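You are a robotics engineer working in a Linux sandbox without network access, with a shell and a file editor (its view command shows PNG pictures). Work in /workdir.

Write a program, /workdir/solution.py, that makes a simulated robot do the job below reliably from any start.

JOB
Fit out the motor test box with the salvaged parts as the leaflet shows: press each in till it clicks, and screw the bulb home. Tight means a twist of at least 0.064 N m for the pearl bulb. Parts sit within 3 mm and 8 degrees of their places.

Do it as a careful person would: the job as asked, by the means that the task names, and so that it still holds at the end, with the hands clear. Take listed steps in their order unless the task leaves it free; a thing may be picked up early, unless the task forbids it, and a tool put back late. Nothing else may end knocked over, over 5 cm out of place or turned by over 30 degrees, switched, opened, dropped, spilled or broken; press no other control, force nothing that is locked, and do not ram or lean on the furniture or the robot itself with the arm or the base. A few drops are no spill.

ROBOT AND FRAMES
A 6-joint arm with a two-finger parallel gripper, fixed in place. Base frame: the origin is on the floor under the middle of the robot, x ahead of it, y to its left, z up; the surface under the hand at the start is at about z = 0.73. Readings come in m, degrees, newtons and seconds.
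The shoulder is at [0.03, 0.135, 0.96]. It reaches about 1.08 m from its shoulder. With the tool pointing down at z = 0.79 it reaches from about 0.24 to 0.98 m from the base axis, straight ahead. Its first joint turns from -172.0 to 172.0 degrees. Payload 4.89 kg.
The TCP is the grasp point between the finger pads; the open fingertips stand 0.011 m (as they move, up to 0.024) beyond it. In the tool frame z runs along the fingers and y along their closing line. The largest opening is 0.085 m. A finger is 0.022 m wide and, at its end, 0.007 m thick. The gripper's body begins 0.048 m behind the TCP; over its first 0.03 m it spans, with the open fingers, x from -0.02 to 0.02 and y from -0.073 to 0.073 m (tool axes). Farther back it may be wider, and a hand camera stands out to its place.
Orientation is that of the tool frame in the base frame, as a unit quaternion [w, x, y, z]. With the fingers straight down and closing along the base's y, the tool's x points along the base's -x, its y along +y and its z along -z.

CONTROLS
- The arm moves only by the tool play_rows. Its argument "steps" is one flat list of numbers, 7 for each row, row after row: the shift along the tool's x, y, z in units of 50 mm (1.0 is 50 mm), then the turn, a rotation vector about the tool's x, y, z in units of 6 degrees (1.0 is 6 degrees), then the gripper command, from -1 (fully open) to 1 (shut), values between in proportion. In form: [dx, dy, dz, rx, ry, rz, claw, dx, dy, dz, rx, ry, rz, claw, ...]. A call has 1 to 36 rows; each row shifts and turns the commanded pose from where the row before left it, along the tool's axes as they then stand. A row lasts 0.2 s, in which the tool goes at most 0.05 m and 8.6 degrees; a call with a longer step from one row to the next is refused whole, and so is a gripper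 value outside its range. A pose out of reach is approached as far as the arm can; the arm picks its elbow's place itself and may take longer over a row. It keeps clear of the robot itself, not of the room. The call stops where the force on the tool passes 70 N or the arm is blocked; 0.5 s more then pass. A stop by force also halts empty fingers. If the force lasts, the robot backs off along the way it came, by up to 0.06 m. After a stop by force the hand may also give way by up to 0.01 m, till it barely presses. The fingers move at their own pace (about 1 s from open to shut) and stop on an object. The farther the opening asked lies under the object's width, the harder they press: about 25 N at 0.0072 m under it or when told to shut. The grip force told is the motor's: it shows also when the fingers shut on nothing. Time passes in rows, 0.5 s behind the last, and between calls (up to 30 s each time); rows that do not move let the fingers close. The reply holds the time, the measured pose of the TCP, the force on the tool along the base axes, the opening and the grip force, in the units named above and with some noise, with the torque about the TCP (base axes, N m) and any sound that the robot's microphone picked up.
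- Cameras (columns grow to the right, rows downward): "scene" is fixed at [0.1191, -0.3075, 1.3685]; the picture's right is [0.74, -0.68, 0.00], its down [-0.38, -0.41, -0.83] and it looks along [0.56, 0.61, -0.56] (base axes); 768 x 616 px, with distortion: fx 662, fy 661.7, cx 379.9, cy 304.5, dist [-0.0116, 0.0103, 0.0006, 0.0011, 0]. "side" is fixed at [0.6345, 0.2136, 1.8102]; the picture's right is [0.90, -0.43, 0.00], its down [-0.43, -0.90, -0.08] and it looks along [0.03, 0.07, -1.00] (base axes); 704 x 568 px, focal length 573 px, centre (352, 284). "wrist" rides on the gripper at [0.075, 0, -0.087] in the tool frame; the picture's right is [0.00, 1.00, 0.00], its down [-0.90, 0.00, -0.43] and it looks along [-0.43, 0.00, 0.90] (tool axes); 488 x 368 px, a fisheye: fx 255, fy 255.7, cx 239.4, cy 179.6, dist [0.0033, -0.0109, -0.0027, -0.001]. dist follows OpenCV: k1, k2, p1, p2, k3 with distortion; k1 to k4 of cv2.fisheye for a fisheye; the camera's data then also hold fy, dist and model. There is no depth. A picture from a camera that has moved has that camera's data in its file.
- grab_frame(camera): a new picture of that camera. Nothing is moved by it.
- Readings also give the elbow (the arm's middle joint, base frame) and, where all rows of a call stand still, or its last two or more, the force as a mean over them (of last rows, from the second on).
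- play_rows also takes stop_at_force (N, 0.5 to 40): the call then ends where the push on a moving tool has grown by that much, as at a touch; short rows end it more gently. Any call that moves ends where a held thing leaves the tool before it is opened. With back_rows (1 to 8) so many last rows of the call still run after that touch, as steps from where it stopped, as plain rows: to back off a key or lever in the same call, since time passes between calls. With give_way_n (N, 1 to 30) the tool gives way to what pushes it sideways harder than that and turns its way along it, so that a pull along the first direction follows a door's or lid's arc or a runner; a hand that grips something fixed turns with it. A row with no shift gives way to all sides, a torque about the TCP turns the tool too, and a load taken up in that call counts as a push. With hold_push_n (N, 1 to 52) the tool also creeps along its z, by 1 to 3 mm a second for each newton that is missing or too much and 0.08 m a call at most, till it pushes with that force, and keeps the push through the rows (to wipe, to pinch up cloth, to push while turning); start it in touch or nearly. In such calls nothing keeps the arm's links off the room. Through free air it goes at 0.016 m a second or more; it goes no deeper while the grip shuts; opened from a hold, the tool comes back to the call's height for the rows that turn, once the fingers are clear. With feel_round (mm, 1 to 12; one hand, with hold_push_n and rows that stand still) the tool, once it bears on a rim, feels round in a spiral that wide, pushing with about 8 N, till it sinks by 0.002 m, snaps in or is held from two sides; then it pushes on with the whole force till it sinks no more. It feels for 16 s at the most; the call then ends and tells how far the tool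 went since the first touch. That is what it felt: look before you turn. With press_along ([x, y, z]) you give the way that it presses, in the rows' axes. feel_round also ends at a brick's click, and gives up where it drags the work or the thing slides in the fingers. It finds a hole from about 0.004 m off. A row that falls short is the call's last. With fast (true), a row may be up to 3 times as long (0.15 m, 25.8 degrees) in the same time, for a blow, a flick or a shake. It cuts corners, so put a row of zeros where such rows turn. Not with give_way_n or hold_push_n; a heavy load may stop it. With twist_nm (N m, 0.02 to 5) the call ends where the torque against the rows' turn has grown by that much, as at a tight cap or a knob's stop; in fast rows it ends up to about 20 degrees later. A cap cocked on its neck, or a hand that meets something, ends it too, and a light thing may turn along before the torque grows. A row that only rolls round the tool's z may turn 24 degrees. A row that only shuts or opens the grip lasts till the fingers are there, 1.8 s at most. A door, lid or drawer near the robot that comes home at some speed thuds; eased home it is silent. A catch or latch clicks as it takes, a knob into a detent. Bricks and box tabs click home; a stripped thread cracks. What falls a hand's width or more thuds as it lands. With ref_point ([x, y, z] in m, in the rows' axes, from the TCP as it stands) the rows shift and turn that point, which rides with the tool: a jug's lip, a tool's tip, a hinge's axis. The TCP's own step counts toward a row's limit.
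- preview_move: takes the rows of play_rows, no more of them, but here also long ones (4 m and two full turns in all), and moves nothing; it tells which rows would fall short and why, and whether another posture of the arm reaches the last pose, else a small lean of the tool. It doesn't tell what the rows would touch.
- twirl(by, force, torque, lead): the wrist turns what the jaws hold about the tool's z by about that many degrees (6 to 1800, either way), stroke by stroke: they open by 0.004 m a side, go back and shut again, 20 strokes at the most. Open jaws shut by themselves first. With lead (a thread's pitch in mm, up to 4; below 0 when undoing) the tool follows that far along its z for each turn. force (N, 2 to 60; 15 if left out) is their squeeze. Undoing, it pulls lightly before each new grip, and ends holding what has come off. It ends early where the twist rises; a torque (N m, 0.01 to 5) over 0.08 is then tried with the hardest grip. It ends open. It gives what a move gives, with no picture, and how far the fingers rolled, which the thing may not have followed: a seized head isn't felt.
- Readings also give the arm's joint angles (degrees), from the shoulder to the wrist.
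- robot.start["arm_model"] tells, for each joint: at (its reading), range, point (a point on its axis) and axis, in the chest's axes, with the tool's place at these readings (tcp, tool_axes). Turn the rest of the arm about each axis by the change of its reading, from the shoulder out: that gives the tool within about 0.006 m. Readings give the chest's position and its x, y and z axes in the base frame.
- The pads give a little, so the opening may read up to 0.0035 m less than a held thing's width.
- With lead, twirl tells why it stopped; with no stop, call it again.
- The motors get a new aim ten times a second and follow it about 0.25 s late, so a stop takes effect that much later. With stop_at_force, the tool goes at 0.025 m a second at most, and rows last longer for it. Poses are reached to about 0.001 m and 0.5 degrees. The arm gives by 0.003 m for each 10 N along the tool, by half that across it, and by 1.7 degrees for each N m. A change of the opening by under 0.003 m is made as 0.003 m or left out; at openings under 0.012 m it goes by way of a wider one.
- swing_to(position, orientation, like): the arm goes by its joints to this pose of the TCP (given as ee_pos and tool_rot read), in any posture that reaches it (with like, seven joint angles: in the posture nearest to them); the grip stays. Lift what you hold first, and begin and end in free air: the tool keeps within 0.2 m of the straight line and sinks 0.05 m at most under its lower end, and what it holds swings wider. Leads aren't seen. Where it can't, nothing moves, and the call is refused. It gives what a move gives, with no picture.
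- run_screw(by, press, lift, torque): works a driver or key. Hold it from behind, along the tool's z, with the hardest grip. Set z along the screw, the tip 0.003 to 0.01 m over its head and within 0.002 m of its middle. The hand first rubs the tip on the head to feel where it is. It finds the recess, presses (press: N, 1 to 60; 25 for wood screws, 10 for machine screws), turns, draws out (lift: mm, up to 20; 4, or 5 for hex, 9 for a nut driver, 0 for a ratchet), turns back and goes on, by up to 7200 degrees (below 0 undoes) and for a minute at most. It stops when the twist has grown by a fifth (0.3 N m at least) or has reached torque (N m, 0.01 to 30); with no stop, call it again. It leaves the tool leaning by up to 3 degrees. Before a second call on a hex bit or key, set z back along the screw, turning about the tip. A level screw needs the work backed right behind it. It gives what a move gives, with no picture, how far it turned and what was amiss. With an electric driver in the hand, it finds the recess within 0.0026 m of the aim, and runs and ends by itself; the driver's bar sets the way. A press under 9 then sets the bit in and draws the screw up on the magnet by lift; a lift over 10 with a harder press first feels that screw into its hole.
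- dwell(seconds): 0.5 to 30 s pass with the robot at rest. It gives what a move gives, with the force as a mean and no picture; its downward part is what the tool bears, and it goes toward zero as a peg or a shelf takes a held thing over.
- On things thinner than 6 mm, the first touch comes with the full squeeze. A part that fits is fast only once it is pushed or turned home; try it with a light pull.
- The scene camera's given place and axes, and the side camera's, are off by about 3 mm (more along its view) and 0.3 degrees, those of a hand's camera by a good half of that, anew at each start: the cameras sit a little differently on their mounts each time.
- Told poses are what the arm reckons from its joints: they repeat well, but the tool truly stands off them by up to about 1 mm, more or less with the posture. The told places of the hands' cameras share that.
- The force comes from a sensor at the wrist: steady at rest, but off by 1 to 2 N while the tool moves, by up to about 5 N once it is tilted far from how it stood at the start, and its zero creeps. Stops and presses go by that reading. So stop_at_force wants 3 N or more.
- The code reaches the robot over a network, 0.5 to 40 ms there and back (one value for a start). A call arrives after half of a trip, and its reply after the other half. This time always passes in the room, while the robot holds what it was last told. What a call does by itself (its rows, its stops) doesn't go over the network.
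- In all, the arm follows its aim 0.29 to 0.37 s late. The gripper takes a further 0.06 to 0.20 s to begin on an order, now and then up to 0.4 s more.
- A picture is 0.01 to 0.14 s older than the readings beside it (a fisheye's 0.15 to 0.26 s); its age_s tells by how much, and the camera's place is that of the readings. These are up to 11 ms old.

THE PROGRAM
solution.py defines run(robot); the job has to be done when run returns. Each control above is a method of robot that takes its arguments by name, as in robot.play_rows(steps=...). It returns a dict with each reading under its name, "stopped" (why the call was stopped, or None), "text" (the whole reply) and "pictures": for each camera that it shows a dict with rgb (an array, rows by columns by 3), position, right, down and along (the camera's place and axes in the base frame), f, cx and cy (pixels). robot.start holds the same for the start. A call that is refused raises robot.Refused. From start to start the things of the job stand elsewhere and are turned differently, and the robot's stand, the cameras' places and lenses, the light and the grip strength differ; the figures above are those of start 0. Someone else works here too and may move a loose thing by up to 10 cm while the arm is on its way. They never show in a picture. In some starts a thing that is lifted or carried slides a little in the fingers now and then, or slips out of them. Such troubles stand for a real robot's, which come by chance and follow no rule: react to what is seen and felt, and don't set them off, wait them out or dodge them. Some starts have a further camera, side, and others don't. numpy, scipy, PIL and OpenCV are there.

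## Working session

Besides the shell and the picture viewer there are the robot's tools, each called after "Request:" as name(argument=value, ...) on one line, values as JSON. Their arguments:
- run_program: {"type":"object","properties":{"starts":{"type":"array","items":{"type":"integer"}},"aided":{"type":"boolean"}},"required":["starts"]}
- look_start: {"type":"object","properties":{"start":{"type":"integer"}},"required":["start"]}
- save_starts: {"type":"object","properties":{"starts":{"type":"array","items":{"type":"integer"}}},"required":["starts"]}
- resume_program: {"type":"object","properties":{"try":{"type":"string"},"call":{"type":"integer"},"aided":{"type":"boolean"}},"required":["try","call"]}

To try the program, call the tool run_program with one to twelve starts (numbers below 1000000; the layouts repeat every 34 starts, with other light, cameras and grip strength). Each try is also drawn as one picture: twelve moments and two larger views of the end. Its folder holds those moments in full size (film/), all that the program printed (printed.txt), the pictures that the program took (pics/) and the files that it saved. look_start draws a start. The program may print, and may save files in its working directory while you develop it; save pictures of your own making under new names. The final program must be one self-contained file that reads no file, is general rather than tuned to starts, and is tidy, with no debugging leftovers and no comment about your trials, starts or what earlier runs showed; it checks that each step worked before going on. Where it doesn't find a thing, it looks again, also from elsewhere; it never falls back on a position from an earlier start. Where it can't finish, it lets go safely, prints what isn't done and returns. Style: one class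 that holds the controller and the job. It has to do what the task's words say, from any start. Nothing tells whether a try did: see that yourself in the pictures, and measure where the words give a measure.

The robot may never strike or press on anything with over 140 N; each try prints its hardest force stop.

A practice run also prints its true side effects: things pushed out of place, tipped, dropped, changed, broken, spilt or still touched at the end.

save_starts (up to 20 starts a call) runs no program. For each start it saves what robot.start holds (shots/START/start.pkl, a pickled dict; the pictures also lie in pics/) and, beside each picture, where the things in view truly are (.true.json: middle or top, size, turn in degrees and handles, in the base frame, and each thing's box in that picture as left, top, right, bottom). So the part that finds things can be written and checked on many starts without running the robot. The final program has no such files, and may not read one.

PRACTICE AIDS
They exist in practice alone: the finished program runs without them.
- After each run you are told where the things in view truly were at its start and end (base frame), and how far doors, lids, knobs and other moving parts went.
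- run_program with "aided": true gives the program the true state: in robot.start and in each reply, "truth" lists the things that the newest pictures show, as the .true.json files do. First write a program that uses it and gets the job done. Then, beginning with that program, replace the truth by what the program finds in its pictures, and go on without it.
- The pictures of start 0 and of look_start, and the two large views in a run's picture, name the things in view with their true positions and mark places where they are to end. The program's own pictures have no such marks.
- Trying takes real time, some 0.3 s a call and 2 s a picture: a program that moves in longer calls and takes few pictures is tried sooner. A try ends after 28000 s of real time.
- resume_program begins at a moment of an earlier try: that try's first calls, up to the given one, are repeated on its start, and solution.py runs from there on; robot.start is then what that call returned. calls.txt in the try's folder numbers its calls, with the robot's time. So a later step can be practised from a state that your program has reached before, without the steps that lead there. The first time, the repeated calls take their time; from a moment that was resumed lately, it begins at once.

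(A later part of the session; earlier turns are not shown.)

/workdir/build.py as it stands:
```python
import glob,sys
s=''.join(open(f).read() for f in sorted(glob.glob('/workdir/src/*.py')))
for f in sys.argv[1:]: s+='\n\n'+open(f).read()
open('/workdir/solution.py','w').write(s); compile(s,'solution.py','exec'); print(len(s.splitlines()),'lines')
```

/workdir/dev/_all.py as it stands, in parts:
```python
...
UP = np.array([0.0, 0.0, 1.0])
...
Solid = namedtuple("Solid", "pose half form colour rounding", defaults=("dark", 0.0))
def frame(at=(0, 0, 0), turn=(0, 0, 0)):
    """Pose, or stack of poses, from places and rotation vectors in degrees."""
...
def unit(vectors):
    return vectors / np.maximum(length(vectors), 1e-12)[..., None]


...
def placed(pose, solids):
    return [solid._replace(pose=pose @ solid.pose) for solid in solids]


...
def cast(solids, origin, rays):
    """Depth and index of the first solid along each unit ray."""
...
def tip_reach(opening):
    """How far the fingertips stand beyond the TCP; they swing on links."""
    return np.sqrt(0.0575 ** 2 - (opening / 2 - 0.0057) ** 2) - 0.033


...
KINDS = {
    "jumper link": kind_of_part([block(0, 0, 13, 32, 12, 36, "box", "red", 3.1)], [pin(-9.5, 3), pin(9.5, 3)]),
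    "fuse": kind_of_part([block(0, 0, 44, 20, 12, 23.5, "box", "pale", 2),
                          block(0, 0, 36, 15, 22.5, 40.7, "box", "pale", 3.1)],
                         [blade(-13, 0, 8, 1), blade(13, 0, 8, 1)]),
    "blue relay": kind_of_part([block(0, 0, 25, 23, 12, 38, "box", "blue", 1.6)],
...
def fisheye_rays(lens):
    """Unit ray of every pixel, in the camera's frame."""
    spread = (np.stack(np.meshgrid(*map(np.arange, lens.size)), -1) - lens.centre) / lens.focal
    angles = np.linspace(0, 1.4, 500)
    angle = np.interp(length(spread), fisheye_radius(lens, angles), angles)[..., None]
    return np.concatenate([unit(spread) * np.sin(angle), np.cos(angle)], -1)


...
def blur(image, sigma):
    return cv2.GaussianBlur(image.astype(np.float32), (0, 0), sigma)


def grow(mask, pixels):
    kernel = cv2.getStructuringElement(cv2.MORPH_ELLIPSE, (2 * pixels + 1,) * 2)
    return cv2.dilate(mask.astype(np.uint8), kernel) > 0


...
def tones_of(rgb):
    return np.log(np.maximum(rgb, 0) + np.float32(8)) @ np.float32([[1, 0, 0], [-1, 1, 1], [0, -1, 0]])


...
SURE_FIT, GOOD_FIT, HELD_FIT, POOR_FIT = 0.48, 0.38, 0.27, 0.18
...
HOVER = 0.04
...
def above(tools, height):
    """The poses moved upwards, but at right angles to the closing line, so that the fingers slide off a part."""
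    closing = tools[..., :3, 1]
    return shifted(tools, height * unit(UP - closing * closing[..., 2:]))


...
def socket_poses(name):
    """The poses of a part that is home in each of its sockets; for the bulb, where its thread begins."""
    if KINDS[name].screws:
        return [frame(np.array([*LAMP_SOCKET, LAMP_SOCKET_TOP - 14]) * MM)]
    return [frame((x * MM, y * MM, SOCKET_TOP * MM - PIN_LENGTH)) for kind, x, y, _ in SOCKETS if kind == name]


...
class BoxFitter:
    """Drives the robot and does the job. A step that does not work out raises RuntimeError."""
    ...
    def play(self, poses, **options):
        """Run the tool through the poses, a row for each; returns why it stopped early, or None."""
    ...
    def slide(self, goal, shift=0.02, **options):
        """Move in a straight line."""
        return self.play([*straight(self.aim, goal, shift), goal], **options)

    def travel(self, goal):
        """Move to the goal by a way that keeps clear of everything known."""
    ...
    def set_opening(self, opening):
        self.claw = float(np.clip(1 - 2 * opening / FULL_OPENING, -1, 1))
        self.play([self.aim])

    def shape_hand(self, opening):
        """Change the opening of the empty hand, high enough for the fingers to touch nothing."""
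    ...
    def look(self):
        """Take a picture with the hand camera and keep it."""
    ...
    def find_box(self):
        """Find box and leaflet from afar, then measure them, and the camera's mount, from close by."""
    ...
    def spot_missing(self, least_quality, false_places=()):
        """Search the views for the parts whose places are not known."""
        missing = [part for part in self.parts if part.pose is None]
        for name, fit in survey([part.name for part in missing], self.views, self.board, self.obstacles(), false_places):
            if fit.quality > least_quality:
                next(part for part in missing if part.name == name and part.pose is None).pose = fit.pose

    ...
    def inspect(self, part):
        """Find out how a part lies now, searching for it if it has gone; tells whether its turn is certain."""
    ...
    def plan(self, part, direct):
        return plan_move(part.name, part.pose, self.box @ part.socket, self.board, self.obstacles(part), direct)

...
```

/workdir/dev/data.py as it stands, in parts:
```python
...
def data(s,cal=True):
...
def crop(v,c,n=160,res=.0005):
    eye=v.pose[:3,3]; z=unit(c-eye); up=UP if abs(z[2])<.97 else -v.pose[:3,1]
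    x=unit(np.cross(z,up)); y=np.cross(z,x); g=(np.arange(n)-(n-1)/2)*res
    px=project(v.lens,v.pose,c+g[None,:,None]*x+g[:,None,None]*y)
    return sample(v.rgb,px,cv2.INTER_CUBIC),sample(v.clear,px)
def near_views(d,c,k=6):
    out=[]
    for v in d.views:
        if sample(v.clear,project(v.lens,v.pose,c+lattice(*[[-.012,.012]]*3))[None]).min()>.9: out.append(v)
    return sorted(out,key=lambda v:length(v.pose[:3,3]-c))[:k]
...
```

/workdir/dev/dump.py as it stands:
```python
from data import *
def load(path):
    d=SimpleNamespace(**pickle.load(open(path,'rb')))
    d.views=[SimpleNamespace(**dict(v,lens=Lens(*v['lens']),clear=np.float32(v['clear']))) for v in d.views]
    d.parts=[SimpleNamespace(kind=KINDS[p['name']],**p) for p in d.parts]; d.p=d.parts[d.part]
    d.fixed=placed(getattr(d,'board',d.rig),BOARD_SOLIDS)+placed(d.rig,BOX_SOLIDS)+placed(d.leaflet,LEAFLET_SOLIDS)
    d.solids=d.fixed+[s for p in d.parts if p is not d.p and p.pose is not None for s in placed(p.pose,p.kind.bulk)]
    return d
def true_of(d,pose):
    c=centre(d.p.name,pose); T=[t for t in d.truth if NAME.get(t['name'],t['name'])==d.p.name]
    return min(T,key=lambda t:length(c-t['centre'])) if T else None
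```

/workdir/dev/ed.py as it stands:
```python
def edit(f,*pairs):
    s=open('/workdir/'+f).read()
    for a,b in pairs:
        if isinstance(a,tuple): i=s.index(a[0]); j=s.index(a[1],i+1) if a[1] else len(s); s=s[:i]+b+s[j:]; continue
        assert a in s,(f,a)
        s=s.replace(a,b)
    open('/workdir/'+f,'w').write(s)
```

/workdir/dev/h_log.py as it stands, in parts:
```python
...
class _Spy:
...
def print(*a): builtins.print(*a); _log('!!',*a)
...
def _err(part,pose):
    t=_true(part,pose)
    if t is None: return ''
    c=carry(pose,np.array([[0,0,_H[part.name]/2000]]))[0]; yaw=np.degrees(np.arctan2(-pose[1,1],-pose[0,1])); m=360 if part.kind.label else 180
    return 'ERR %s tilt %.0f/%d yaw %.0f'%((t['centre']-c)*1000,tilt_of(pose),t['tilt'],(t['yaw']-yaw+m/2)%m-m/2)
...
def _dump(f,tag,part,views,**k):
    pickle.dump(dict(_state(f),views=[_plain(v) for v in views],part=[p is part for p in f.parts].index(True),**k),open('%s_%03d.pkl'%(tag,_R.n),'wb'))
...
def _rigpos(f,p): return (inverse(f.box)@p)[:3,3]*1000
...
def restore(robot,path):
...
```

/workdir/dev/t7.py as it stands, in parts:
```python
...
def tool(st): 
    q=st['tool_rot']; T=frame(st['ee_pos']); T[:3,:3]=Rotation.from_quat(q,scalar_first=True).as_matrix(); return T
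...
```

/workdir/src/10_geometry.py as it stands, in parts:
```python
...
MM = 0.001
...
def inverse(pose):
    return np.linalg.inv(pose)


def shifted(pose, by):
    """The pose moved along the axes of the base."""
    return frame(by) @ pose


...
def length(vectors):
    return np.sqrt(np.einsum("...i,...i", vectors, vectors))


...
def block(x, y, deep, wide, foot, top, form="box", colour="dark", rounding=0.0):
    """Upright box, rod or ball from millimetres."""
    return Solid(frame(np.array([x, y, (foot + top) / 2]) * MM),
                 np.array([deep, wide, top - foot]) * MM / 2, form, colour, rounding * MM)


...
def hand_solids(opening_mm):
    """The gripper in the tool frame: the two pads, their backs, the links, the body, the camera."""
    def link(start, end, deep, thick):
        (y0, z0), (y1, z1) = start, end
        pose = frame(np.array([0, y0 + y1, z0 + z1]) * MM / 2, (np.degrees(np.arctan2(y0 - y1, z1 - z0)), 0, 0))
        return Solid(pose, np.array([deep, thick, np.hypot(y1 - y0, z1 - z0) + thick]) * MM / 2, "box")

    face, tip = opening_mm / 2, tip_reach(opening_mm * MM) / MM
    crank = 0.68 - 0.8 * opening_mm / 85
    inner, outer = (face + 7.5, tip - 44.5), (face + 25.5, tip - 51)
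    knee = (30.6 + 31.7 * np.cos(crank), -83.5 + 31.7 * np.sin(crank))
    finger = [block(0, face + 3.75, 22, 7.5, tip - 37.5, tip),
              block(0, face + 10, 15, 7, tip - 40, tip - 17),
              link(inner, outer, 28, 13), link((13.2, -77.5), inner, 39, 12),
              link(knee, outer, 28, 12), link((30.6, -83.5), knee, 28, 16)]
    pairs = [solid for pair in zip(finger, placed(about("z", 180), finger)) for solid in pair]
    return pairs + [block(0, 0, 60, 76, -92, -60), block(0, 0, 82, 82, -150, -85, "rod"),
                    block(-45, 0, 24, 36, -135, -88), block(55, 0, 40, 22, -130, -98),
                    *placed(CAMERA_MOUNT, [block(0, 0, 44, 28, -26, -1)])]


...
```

Request:
resume_program(try="017_start22", call=24, aided=true)

```text
start 22: the program ran to its end; ended at 117 s after 38 calls; force stops 0; side effects: none; picture: runs/018_start22/film.png
truly, at the start (base frame, m): porcelain fuse middle [0.638, 0.165, 0.764], turned 167.0 degrees; porcelain fuse middle [0.48, 0.665, 0.752], turned 101.0 degrees; porcelain fuse middle [0.815, 0.017, 0.752], turned 37.0 degrees; black relay middle [0.66, 0.585, 0.764], turned -90.0 degrees; blue relay middle [0.799, 0.118, 0.761], turned 43.0 degrees; grey capacitor middle [0.818, 0.688, 0.764], turned -112.0 degrees; yellow capacitor middle [0.75, 0.155, 0.772], turned 0.0 degrees; green pilot light middle [0.539, 0.367, 0.765], turned -119.0 degrees; red jumper link middle [0.634, 0.689, 0.76], turned 23.0 degrees; red jumper link middle [0.58, 0.188, 0.76], turned -10.0 degrees; pearl bulb middle [0.75, 0.585, 0.778], turned -90.0 degrees
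truly, at the end (base frame, m): porcelain fuse middle [0.638, 0.165, 0.764], turned 167.0 degrees; porcelain fuse middle [0.48, 0.665, 0.752], turned 101.0 degrees; porcelain fuse middle [0.815, 0.017, 0.752], turned 37.0 degrees; black relay middle [0.66, 0.585, 0.764], turned -90.0 degrees; blue relay middle [0.799, 0.118, 0.761], turned 43.0 degrees; grey capacitor middle [0.818, 0.688, 0.764], turned -112.0 degrees; yellow capacitor middle [0.75, 0.155, 0.772], turned 0.0 degrees; green pilot light middle [0.539, 0.367, 0.765], turned -119.0 degrees; red jumper link middle [0.634, 0.689, 0.76], turned 23.0 degrees; red jumper link middle [0.58, 0.188, 0.76], turned -10.0 degrees; pearl bulb middle [0.75, 0.585, 0.778], turned -90.0 degrees; motor test box middle [0.67, 0.37, 0.773], turned -90.0 degrees; fittings board middle [0.66, 0.37, 0.745], turned -90.0 degrees; leaflet middle [0.923, 0.412, 0.863], turned -89.0 degrees
90 0.0196  d5.0: tipz 46.2 gap -0.8 F[-1.  0.  1.] | d8.5: tipz 40.7 gap 0.4 F[-0.  0.  0.] | d10.0: tipz 40.3 gap 2.1 F[-0. -0.  1.] | d12.0: tipz 38.3 gap 4.9 F[-1. -0.  0.] | d14.0: tipz 15.4 gap -0.6 F[-1.  0.  3.] | d16.0: tipz 15.0 gap -1.0 F[-1.  0.  0.] | d19.0: tipz 13.9 gap -1.9 F[-0.  0.  0.] | d23.0: tipz 14.0 gap 1.5 F[0. 0. 0.] |
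0 0.0196  d9.0: tipz 46.1 gap -0.9 F[-0.  0.  1.] | d12.5: tipz 14.3 gap 1.5 F[-0.  0.  0.] | d14.0: tipz 14.2 gap 1.5 F[-0. -0.  0.] | d16.0: tipz 14.0 gap 1.6 F[-0.  0.  1.] |
```

```bash
cd /workdir && python3 - <<'E'
import sys; sys.path.insert(0,'dev')
from ed import edit
edit('src/10_geometry.py',("block(0, face + 10, 15, 7, tip - 40, tip - 17)","block(0, face + 10, 18, 7, tip - 40, tip - 6)"))
E
cat > dev/h_exp.py <<'E'
def run(robot):
    global _R
    cv2.setNumThreads(1); _R=_Spy(robot); f=BoxFitter(_R); f.find_box()
    f.parts=[SimpleNamespace(name=name, kind=kind, socket=socket, pose=None, done=False) for name, kind in KINDS.items() for socket in socket_poses(name)]
    f.spot_missing(POOR_FIT)
    p=min([p for p in f.parts if p.name=='fuse'],key=lambda p:length(_rigpos(f,p.pose)[:2]-(-48,-214)))
    f.inspect(p); m=f.plan(p,True); g=m.source.pose@m.grasp
    f.shape_hand(.035); f.travel(above(g,HOVER)); f.slide(g); p.grip=inverse(f.tool)@p.pose; f.set_opening(0); f.held=p; p.width=f.opening
    _dump(f,'exp',p,[]); g=f.aim
    def rep(t): f.look(); print(t,np.round(f.force,1),np.array(f.torque)*100,(f.tool[:3,3]-g[:3,3])*1000,_err(p,f.tool@p.grip),[(t['centre'],t['yaw']) for t in _R.truth if 'board' in t['name']])
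    rep('closed')
    for d in(2,4,6,9): f.slide(shifted(g,(-d*MM,0,0))); rep('x%d'%d)
    builtins.print(' '*100)
E
python3 build.py dev/h_log.py dev/h_exp.py
```

```text
1823 lines
```

Request:
run_program(starts=[32], aided=true)

```text
start 32: the program ran to its end; ended at 88 s after 45 calls; force stops 0; side effects: tb fuse0 is still touched; picture: runs/019_start32/film.png
truly, at the start (base frame, m): porcelain fuse middle [0.572, 0.156, 0.765], turned -90.0 degrees; porcelain fuse middle [0.564, 0.595, 0.752], turned 61.0 degrees; porcelain fuse middle [0.736, -0.009, 0.74], turned -32.0 degrees; black relay middle [0.61, 0.585, 0.764], turned -90.0 degrees; blue relay middle [0.595, 0.108, 0.761], turned 99.0 degrees; grey capacitor middle [0.771, 0.744, 0.747], turned -15.0 degrees; yellow capacitor middle [0.747, 0.175, 0.77], turned 134.0 degrees; green pilot light middle [0.43, 0.595, 0.753], turned 90.0 degrees; red jumper link middle [0.566, 0.72, 0.736], turned 31.0 degrees; red jumper link middle [0.551, 0.053, 0.76], turned -143.0 degrees; pearl bulb middle [0.7, 0.585, 0.778], turned -90.0 degrees; motor test box middle [0.62, 0.37, 0.773], turned -90.0 degrees; fittings board middle [0.61, 0.37, 0.745], turned -90.0 degrees; leaflet middle [0.881, 0.395, 0.863], turned -90.0 degrees
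truly, at the end (base frame, m): porcelain fuse middle [0.565, 0.157, 0.765], turned -90.0 degrees; porcelain fuse middle [0.563, 0.596, 0.752], turned 60.0 degrees; porcelain fuse middle [0.736, -0.009, 0.74], turned -32.0 degrees; black relay middle [0.608, 0.585, 0.764], turned -91.0 degrees; blue relay middle [0.588, 0.108, 0.761], turned 98.0 degrees; grey capacitor middle [0.771, 0.744, 0.747], turned -15.0 degrees; yellow capacitor middle [0.74, 0.173, 0.77], turned 134.0 degrees; green pilot light middle [0.43, 0.595, 0.753], turned 90.0 degrees; red jumper link middle [0.566, 0.72, 0.736], turned 31.0 degrees; red jumper link middle [0.543, 0.054, 0.76], turned -144.0 degrees; pearl bulb middle [0.698, 0.584, 0.778], turned -91.0 degrees; motor test box middle [0.616, 0.37, 0.773], turned -91.0 degrees; fittings board middle [0.606, 0.37, 0.745], turned -91.0 degrees; leaflet middle [0.881, 0.395, 0.863], turned -90.0 degrees
closed [0.2 0.  1. ] [0. 5. 2.] [-0.   0.   0.3] ERR [ 0.3  0.4 -1.1] tilt 0/0 yaw 1 [([0.61, 0.37, 0.745], -90.0)]
x2 [4.2 0.7 1. ] [-5. -5.  1.] [-0.2  0.   0.2] ERR [ 0.3  0.4 -1. ] tilt 0/0 yaw 0 [([0.61, 0.37, 0.745], -90.0)]
x4 [12.2 -0.1  0.5] [ 11. -33.   1.] [-2.4  0.   0.2] ERR [ 1.4  0.3 -1. ] tilt 1/1 yaw 0 [([0.609, 0.37, 0.745], -90.0)]
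x6 [12.   0.9  0.1] [ 18. -12.   2.] [-5.9  0.3  0.3] ERR [ 1.1  0.1 -1.1] tilt 0/1 yaw 1 [([0.607, 0.37, 0.745], -91.0)]
x9 [12.7  2.7  0.5] [ 10. -26.   4.] [-8.1  0.3  0.1] ERR [ 1.2  0.1 -0.9] tilt 0/1 yaw 1 [([0.606, 0.37, 0.745], -91.0)]
```

```bash
cd /workdir && ls runs/019_start32/*.pkl && cat > dev/h_exp.py <<'E'
def run(robot):
    f,p=restore(robot,'/workdir/runs/019_start32/exp_036.pkl'); g=f.aim; P=g@p.grip
    def rep(t): f.look(); print(t,np.round(f.force),np.array(f.torque)*100,_R.last['stopped'] or '',f.opening,_err(p,f.tool@p.grip),[(t['centre'],t['yaw']) for t in _R.truth if 'board' in t['name']])
    import os
    n=len(__import__('glob').glob('/workdir/runs/02*_start32'))
    def turned(at,turn): return P@frame(np.array(at)*MM,turn)@frame(-np.array(at)*MM)@inverse(P)@g
    for a in(7,15,22): f.slide(turned((20,0,10),(0,a,0))); rep('pry %d'%a)
    f.slide(shifted(f.aim,(-.004,0,0))); rep('away')
    print(f.slide(shifted(f.aim,.02*UP),stop_at_force=12)); rep('up')
    builtins.print(' '*100)
E
python3 build.py dev/h_log.py dev/h_exp.py
```

```text
runs/019_start32/exp_036.pkl
runs/019_start32/surv_026.pkl
1820 lines
```

Request:
resume_program(try="019_start32", call=36, aided=true)

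```text
start 32: the program ran to its end; ended at 90 s after 11 calls; force stops 0; side effects: tb fuse0 is still touched; picture: runs/020_start32/film.png
truly, at the start (base frame, m): porcelain fuse middle [0.572, 0.156, 0.765], turned -90.0 degrees; porcelain fuse middle [0.564, 0.595, 0.752], turned 61.0 degrees; porcelain fuse middle [0.736, -0.009, 0.74], turned -32.0 degrees; black relay middle [0.61, 0.585, 0.764], turned -90.0 degrees; blue relay middle [0.595, 0.108, 0.761], turned 99.0 degrees; grey capacitor middle [0.771, 0.744, 0.747], turned -15.0 degrees; yellow capacitor middle [0.747, 0.175, 0.77], turned 134.0 degrees; green pilot light middle [0.43, 0.595, 0.753], turned 90.0 degrees; red jumper link middle [0.566, 0.72, 0.736], turned 31.0 degrees; red jumper link middle [0.551, 0.053, 0.76], turned -143.0 degrees; pearl bulb middle [0.7, 0.585, 0.778], turned -90.0 degrees; motor test box middle [0.62, 0.37, 0.773], turned -90.0 degrees; fittings board middle [0.61, 0.37, 0.745], turned -90.0 degrees; leaflet middle [0.881, 0.395, 0.863], turned -90.0 degrees
truly, at the end (base frame, m): porcelain fuse middle [0.572, 0.157, 0.77], turned -90.0 degrees; porcelain fuse middle [0.563, 0.596, 0.752], turned 61.0 degrees; porcelain fuse middle [0.736, -0.009, 0.74], turned -32.0 degrees; black relay middle [0.609, 0.586, 0.764], turned -90.0 degrees; blue relay middle [0.59, 0.109, 0.761], turned 98.0 degrees; grey capacitor middle [0.771, 0.744, 0.747], turned -15.0 degrees; yellow capacitor middle [0.743, 0.175, 0.77], turned 134.0 degrees; green pilot light middle [0.43, 0.595, 0.753], turned 90.0 degrees; red jumper link middle [0.566, 0.72, 0.736], turned 31.0 degrees; red jumper link middle [0.546, 0.054, 0.76], turned -144.0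 degrees; pearl bulb middle [0.699, 0.585, 0.778], turned -90.0 degrees; motor test box middle [0.617, 0.371, 0.773], turned -90.0 degrees; fittings board middle [0.607, 0.371, 0.745], turned -90.0 degrees; leaflet middle [0.881, 0.395, 0.863], turned -90.0 degrees
pry 7 [ 0. -0. -1.] [-1. 10.  1.]  0.02 ERR [ 0.8  0.4 -0.9] tilt 7/5 yaw 0 [([0.61, 0.37, 0.745], -90.0)]
pry 15 [ 1.  0. -4.] [-8. -1.  2.]  0.02 ERR [ 1.   0.5 -0.8] tilt 15/12 yaw 0 [([0.61, 0.37, 0.745], -90.0)]
pry 22 [-3.  0. -5.] [-14.  -6.   3.]  0.02 ERR [ 0.8  0.1 -1.4] tilt 22/16 yaw 0 [([0.61, 0.37, 0.745], -90.0)]
away [ 5.  1. -6.] [-10. -27.   4.]  0.02 ERR [ 1.1  0.2 -1.4] tilt 21/15 yaw 0 [([0.61, 0.37, 0.745], -90.0)]
stopped in row 2: the force on the tool changed by as much as was asked; the commanded pose now lies on the row's line, as far along as the tool got
up [-6.  2.  0.] [-9. 16.  5.] stopped in row 2: the force on the tool changed by as much as was asked; the commanded pose now lies on the row's line, as far along as the tool got 0.02 ERR [ 0.4 -0.4 -2.1] tilt 22/16 yaw 0 [([0.607, 0.371, 0.745], -90.0)]
```

```bash
cd /workdir && cat > dev/h_exp.py <<'E'
def run(robot):
    f,p=restore(robot,'/workdir/runs/019_start32/exp_036.pkl'); g=f.aim; P=g@p.grip
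    def rep(t): f.look(); print(t,np.round(f.force),(f.tool[:3,3]-g[:3,3])*1000,(_R.last['stopped'] or '')[:40],f.opening,_err(p,f.tool@p.grip),[(t['centre'],t['yaw']) for t in _R.truth if 'board' in t['name']])
    for i in range(6):
        P=f.aim@p.grip
        way=unit(np.array([-1,0,1.]))
        poses=[P@frame(np.array((16,0,6))*MM,(0,a,0))@frame(-np.array((16,0,6))*MM)@inverse(p.grip) for a in(0,0,7,14,7,0,-7,-14,-7,0)]
        f.play(poses,hold_push_n=9,press_along=(way@f.aim[:3,:3]).tolist()); rep(i)
        if length(f.tool[:3,3]-g[:3,3])>.015: break
    builtins.print(' '*100)
E
python3 build.py dev/h_log.py dev/h_exp.py
```

```text
1820 lines
```

Request:
resume_program(try="019_start32", call=36, aided=true)

```text
start 32: the program ran to its end; ended at 100 s after 13 calls; force stops 0; side effects: tb fuse0 is still touched; picture: runs/021_start32/film.png
truly, at the start (base frame, m): porcelain fuse middle [0.572, 0.156, 0.765], turned -90.0 degrees; porcelain fuse middle [0.564, 0.595, 0.752], turned 61.0 degrees; porcelain fuse middle [0.736, -0.009, 0.74], turned -32.0 degrees; black relay middle [0.61, 0.585, 0.764], turned -90.0 degrees; blue relay middle [0.595, 0.108, 0.761], turned 99.0 degrees; grey capacitor middle [0.771, 0.744, 0.747], turned -15.0 degrees; yellow capacitor middle [0.747, 0.175, 0.77], turned 134.0 degrees; green pilot light middle [0.43, 0.595, 0.753], turned 90.0 degrees; red jumper link middle [0.566, 0.72, 0.736], turned 31.0 degrees; red jumper link middle [0.551, 0.053, 0.76], turned -143.0 degrees; pearl bulb middle [0.7, 0.585, 0.778], turned -90.0 degrees; motor test box middle [0.62, 0.37, 0.773], turned -90.0 degrees; fittings board middle [0.61, 0.37, 0.745], turned -90.0 degrees; leaflet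 middle [0.881, 0.395, 0.863], turned -90.0 degrees
truly, at the end (base frame, m): porcelain fuse middle [0.568, 0.157, 0.767], turned -90.0 degrees; porcelain fuse middle [0.563, 0.596, 0.752], turned 61.0 degrees; porcelain fuse middle [0.736, -0.009, 0.74], turned -32.0 degrees; black relay middle [0.609, 0.585, 0.764], turned -91.0 degrees; blue relay middle [0.589, 0.108, 0.761], turned 98.0 degrees; grey capacitor middle [0.771, 0.744, 0.747], turned -15.0 degrees; yellow capacitor middle [0.742, 0.174, 0.77], turned 134.0 degrees; green pilot light middle [0.43, 0.595, 0.753], turned 90.0 degrees; red jumper link middle [0.566, 0.72, 0.736], turned 31.0 degrees; red jumper link middle [0.545, 0.054, 0.76], turned -144.0 degrees; pearl bulb middle [0.699, 0.584, 0.778], turned -91.0 degrees; motor test box middle [0.617, 0.37, 0.773], turned -91.0 degrees; fittings board middle [0.607, 0.37, 0.745], turned -91.0 degrees; leaflet middle [0.881, 0.395, 0.863], turned -90.0 degrees
0 [ 3.  2. -0.] [-2.8  0.3  3.9]  0.0148 ERR [ 0.9  0.1 -4.7] tilt 1/1 yaw 0 [([0.609, 0.37, 0.745], -90.0)]
1 [ 6.  1. -4.] [-3.3  0.1  4.9]  0.0148 ERR [ 1.4  0.3 -4.7] tilt 0/0 yaw 0 [([0.608, 0.37, 0.745], -90.0)]
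2 [ 6.  0. -5.] [-4.1  0.3  5.4]  0.0148 ERR [ 1.2  0.1 -5.2] tilt 1/1 yaw 0 [([0.608, 0.37, 0.745], -90.0)]
3 [ 6.  1. -6.] [-4.5  0.2  6.4]  0.0148 ERR [ 1.6  0.2 -6.2] tilt 1/2 yaw 0 [([0.608, 0.37, 0.745], -90.0)]
4 [ 6.  2. -7.] [-4.8  0.3  7.5]  0.0148 ERR [ 0.9  0.1 -6.3] tilt 1/3 yaw 0 [([0.607, 0.37, 0.745], -90.0)]
5 [ 5.  2. -5.] [-5.   0.3  8. ]  0.0148 ERR [ 1.1  0.  -6.8] tilt 0/5 yaw 0 [([0.607, 0.37, 0.745], -91.0)]
```

```bash
cd /workdir && cat > dev/h_exp.py <<'E'
def run(robot):
    f,p=restore(robot,'/workdir/runs/019_start32/exp_036.pkl'); g=f.aim; P=g@p.grip
    print((inverse(p.grip)@frame((0,0,tip_reach(.02))))[:3,3]*1000)
    def rep(t): f.look(); print(t,np.round(f.force),np.array(f.torque)*100,(_R.last['stopped'] or '')[:40],f.opening,_err(p,f.tool@p.grip),[(t['centre'],t['yaw']) for t in _R.truth if 'board' in t['name']])
    def turned(at,turn): return P@frame(np.array(at)*MM,turn)@frame(-np.array(at)*MM)@inverse(P)@g
    for a in(10,20,30,45,60): f.slide(shifted(turned((15.5,0,6),(0,0,-a)),(-.002,0,0))); rep('yaw %d'%a)
    f.slide(shifted(f.aim,(-.003,0,0))); rep('away')
    f.slide(shifted(f.aim,.02*UP),stop_at_force=10); rep('up')
    builtins.print(' '*100)
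E
python3 build.py dev/h_log.py dev/h_exp.py
```

```text
1819 lines
```

Request:
resume_program(try="019_start32", call=36, aided=true)

```text
start 32: the program ran to its end; ended at 94 s after 15 calls; force stops 0; side effects: tb fuse0 is still touched; picture: runs/022_start32/film.png
truly, at the start (base frame, m): porcelain fuse middle [0.572, 0.156, 0.765], turned -90.0 degrees; porcelain fuse middle [0.564, 0.595, 0.752], turned 61.0 degrees; porcelain fuse middle [0.736, -0.009, 0.74], turned -32.0 degrees; black relay middle [0.61, 0.585, 0.764], turned -90.0 degrees; blue relay middle [0.595, 0.108, 0.761], turned 99.0 degrees; grey capacitor middle [0.771, 0.744, 0.747], turned -15.0 degrees; yellow capacitor middle [0.747, 0.175, 0.77], turned 134.0 degrees; green pilot light middle [0.43, 0.595, 0.753], turned 90.0 degrees; red jumper link middle [0.566, 0.72, 0.736], turned 31.0 degrees; red jumper link middle [0.551, 0.053, 0.76], turned -143.0 degrees; pearl bulb middle [0.7, 0.585, 0.778], turned -90.0 degrees; motor test box middle [0.62, 0.37, 0.773], turned -90.0 degrees; fittings board middle [0.61, 0.37, 0.745], turned -90.0 degrees; leaflet middle [0.881, 0.395, 0.863], turned -90.0 degrees
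truly, at the end (base frame, m): porcelain fuse middle [0.575, 0.17, 0.785], turned -150.0 degrees; porcelain fuse middle [0.564, 0.595, 0.752], turned 61.0 degrees; porcelain fuse middle [0.736, -0.009, 0.74], turned -32.0 degrees; black relay middle [0.61, 0.585, 0.764], turned -90.0 degrees; blue relay middle [0.595, 0.108, 0.761], turned 99.0 degrees; grey capacitor middle [0.771, 0.744, 0.747], turned -15.0 degrees; yellow capacitor middle [0.747, 0.175, 0.77], turned 134.0 degrees; green pilot light middle [0.43, 0.595, 0.753], turned 90.0 degrees; red jumper link middle [0.566, 0.72, 0.736], turned 31.0 degrees; red jumper link middle [0.551, 0.053, 0.76], turned -143.0 degrees; pearl bulb middle [0.7, 0.585, 0.778], turned -90.0 degrees; motor test box middle [0.62, 0.37, 0.773], turned -90.0 degrees; fittings board middle [0.61, 0.37, 0.745], turned -90.0 degrees; leaflet middle [0.881, 0.395, 0.863], turned -90.0 degrees
[-0.2  0.1 19.1]
yaw 10 [4. 0. 0.] [13. -4. 34.]  0.02 ERR [ 0.6 -0.3 -1.2] tilt 0/0 yaw 1 [([0.61, 0.37, 0.745], -90.0)]
yaw 20 [1. 0. 1.] [ 6. 10.  1.]  0.02 ERR [ 0.4  0.2 -0.5] tilt 0/1 yaw 1 [([0.61, 0.37, 0.745], -90.0)]
yaw 30 [0. 0. 0.] [1. 6. 0.]  0.02 ERR [ 0.4 -0.7 -0.4] tilt 0/1 yaw 1 [([0.61, 0.37, 0.745], -90.0)]
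yaw 45 [-1. -0.  0.] [2. 8. 0.]  0.02 ERR [ 1.  -0.4 -0.3] tilt 0/0 yaw 1 [([0.61, 0.37, 0.745], -90.0)]
yaw 60 [-2. -0.  0.] [-5. 10. -4.]  0.02 ERR [ 0.6  0.1 -0.9] tilt 0/0 yaw 0 [([0.61, 0.37, 0.745], -90.0)]
away [ 1. -1.  0.] [14. 14.  0.]  0.02 ERR [ 1.2 -0.1 -0.9] tilt 0/0 yaw 0 [([0.61, 0.37, 0.745], -90.0)]
up [ 1. -0.  0.] [ 8. 12.  0.]  0.02 ERR [ 0.4 -0.1 -1.1] tilt 0/0 yaw 0 [([0.61, 0.37, 0.745], -90.0)]
```

```bash
cd /workdir && export OMP_NUM_THREADS=1 OPENBLAS_NUM_THREADS=1 && cat > dev/t31.py <<'E'
from dump import *
rows=[]; L=[]
for s in(15,16,19,20,30,31):
    for f in sorted(glob.glob(f'runs/017_start{s}/surv_*.pkl'),key=lambda f:int(f.split('_')[-1][:-4])):
        d=load(f)
        if d.p.name=='black relay' and len(d.views)>8 and d.n>100: break
    T=[t for t in d.truth if t['name']=='black relay']
    print(f,len(d.views),T and (T[0]['centre'],T[0]['tilt'])); L.append(f)
    c=np.array(T[0]['centre']) if T else np.array([.55,.12,.796])
    ims=[big(crop(v,c,n=190)[0],1.0) for v in near_views(d,c,6)]
    rows.append(np.hstack(ims+[0*ims[0]]*(6-len(ims))))
cv2.imwrite('pics/a.png',np.vstack(rows))
E
python3 dev/t31.py; du -sh runs; df -h . | tail -1
```

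```text
runs/017_start15/surv_378.pkl 13 ([0.661, 0.254, 0.79], 90)
runs/017_start16/surv_474.pkl 13 ([0.651, -0.06, 0.795], 53)
runs/017_start19/surv_344.pkl 13 ([0.745, 0.409, 0.8], 90)
runs/017_start20/surv_313.pkl 13 ([0.619, 0.325, 0.811], 0)
runs/017_start30/surv_297.pkl 13 ([0.626, 0.244, 0.802], 62)
runs/017_start31/surv_322.pkl 13 ([0.55, 0.12, 0.796], 180)
8.9G	runs
/dev/vda        252G   12G   70G  14% /
```

View /workdir/pics/a.png

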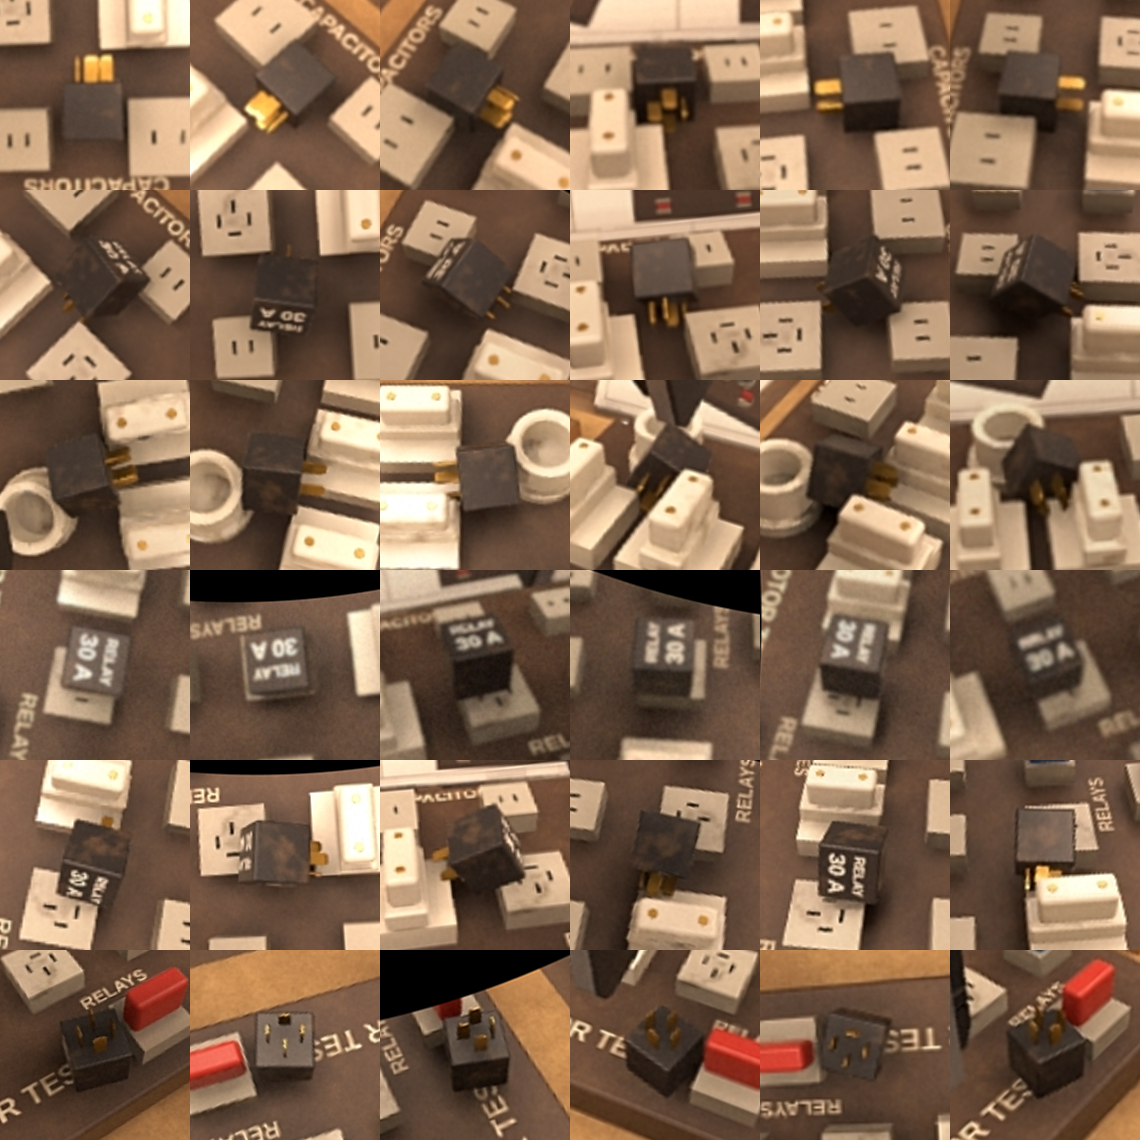

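```bash
cd /workdir && export OMP_NUM_THREADS=1 OPENBLAS_NUM_THREADS=1 && cat > dev/t32.py <<'E'
from dump import *
np.set_printoptions(precision=2)
C={15:378,16:474,19:344,20:313,30:297,31:322}
for s,n in C.items():
    d=load(f'runs/017_start{s}/surv_{n}.pkl'); c=np.array([t for t in d.truth if t['name']=='black relay'][0]['centre'])
    sol=[Solid(frame(c),np.full(3,.008),'ball','red')]+[x for x in d.solids if x.colour!='red']
    A=[];B=[];P=[]
    for v in d.views:
        depth,idx=cast(sol,v.pose[:3,3],fisheye_rays(v.lens)@v.pose[:3,:3].T)
        t=tones_of(blur(v.rgb,1))-v.balance; ok=(v.clear>0)&(depth<.33)
        ci=[i for i,x in enumerate(sol) if x.colour in('dark','case') and x.half[0]>.09][0]
        A.append(t[ok&(idx==0)]); B.append(t[ok&~grow(idx!=ci,3)][::7])
    A=np.vstack(A);B=np.vstack(B)
    f=lambda X:(np.median(X,0),(np.percentile(X,84,0)-np.percentile(X,16,0))/2)
    print(s,'relay',*f(A),'case',*f(B),'dark case',*f(B[B[:,2]<np.percentile(B[:,2],10)]))
R0=pickle.load(open('dev/fit2.pkl','rb'))
for s in range(0,34,3):
    d=data(s); r=[r for r in R0 if r['s']==s and r['kind']=='black relay'][0]
    sol=placed(r['pose'],KINDS['black relay'].body)+d.fixed; A=[];B=[]
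    for v in d.views[::2]:
        depth,idx=cast(sol,v.pose[:3,3],fisheye_rays(v.lens)@v.pose[:3,:3].T)
        t=tones_of(blur(v.rgb,1))-v.balance; ok=(v.clear>0)&(depth<.33)
        ci=[i for i,x in enumerate(sol) if x.colour in('dark','case') and x.half[0]>.09][0]
        A.append(t[ok&~grow(idx!=0,3)]); B.append(t[ok&~grow(idx!=ci,3)][::7])
    A=np.vstack(A);B=np.vstack(B)
    print(s,'relay',*f(A),'case',*f(B),'dark case',f(B[B[:,2]<np.percentile(B[:,2],10)])[0])
E
python3 dev/t32.py
```

```text
15 relay [0.2  0.16 4.31] [0.08 0.21 0.25] case [0.3  0.26 4.31] [0.03 0.03 0.22] dark case [0.34 0.3  3.89] [0.07 0.12 0.15]
16 relay [0.19 0.15 4.04] [0.02 0.02 0.13] case [0.3  0.26 4.27] [0.03 0.03 0.18] dark case [0.33 0.28 3.88] [0.07 0.13 0.13]
19 relay [0.23 0.19 3.98] [0.05 0.07 0.38] case [0.31 0.27 4.27] [0.03 0.03 0.23] dark case [0.35 0.3  3.87] [0.06 0.11 0.14]
20 relay [0.18 0.17 4.5 ] [0.08 0.05 0.72] case [0.31 0.26 4.29] [0.03 0.03 0.22] dark case [0.34 0.29 3.9 ] [0.06 0.11 0.11]
30 relay [0.23 0.2  4.06] [0.04 0.05 0.33] case [0.31 0.26 4.29] [0.03 0.03 0.22] dark case [0.35 0.29 3.88] [0.07 0.12 0.15]
31 relay [0.22 0.22 3.99] [0.08 0.17 0.45] case [0.31 0.26 4.29] [0.03 0.03 0.19] dark case [0.33 0.3  3.88] [0.07 0.12 0.17]
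0 relay [0.26 0.25 4.01] [0.09 0.15 0.38] case [0.33 0.28 4.21] [0.06 0.1  0.28] dark case [0.45 0.54 3.6 ]
3 relay [0.32 0.33 3.85] [0.1  0.16 0.61] case [0.34 0.31 4.27] [0.06 0.12 0.27] dark case [0.43 0.52 3.77]
6 relay [0.31 0.3  3.7 ] [0.1  0.13 0.49] case [0.33 0.3  4.29] [0.06 0.11 0.32] dark case [0.44 0.52 3.58]
9 relay [0.34 0.33 3.86] [0.1  0.15 0.53] case [0.34 0.29 4.25] [0.05 0.09 0.24] dark case [0.42 0.43 3.88]
12 relay [0.28 0.26 3.9 ] [0.1  0.12 0.58] case [0.34 0.3  4.2 ] [0.07 0.13 0.33] dark case [0.44 0.54 3.62]
15 relay [0.21 0.19 3.98] [0.07 0.08 0.4 ] case [0.33 0.29 4.27] [0.07 0.11 0.31] dark case [0.44 0.51 3.67]
18 relay [0.25 0.22 3.91] [0.1  0.12 0.71] case [0.34 0.29 4.22] [0.07 0.12 0.33] dark case [0.45 0.54 3.6 ]
21 relay [0.34 0.33 3.72] [0.09 0.11 0.59] case [0.33 0.28 4.22] [0.05 0.06 0.27] dark case [0.43 0.53 3.66]
24 relay [0.32 0.31 3.69] [0.09 0.12 0.49] case [0.33 0.29 4.3 ] [0.06 0.1  0.27] dark case [0.45 0.53 3.78]
27 relay [0.21 0.17 4.08] [0.09 0.14 0.46] case [0.33 0.28 4.25] [0.06 0.1  0.28] dark case [0.42 0.47 3.75]
30 relay [0.33 0.33 3.73] [0.11 0.14 0.6 ] case [0.33 0.29 4.29] [0.06 0.11 0.28] dark case [0.43 0.5  3.76]
33 relay [0.31 0.31 3.98] [0.12 0.17 0.74] case [0.34 0.29 4.28] [0.06 0.11 0.25] dark case [0.44 0.52 3.79]
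```

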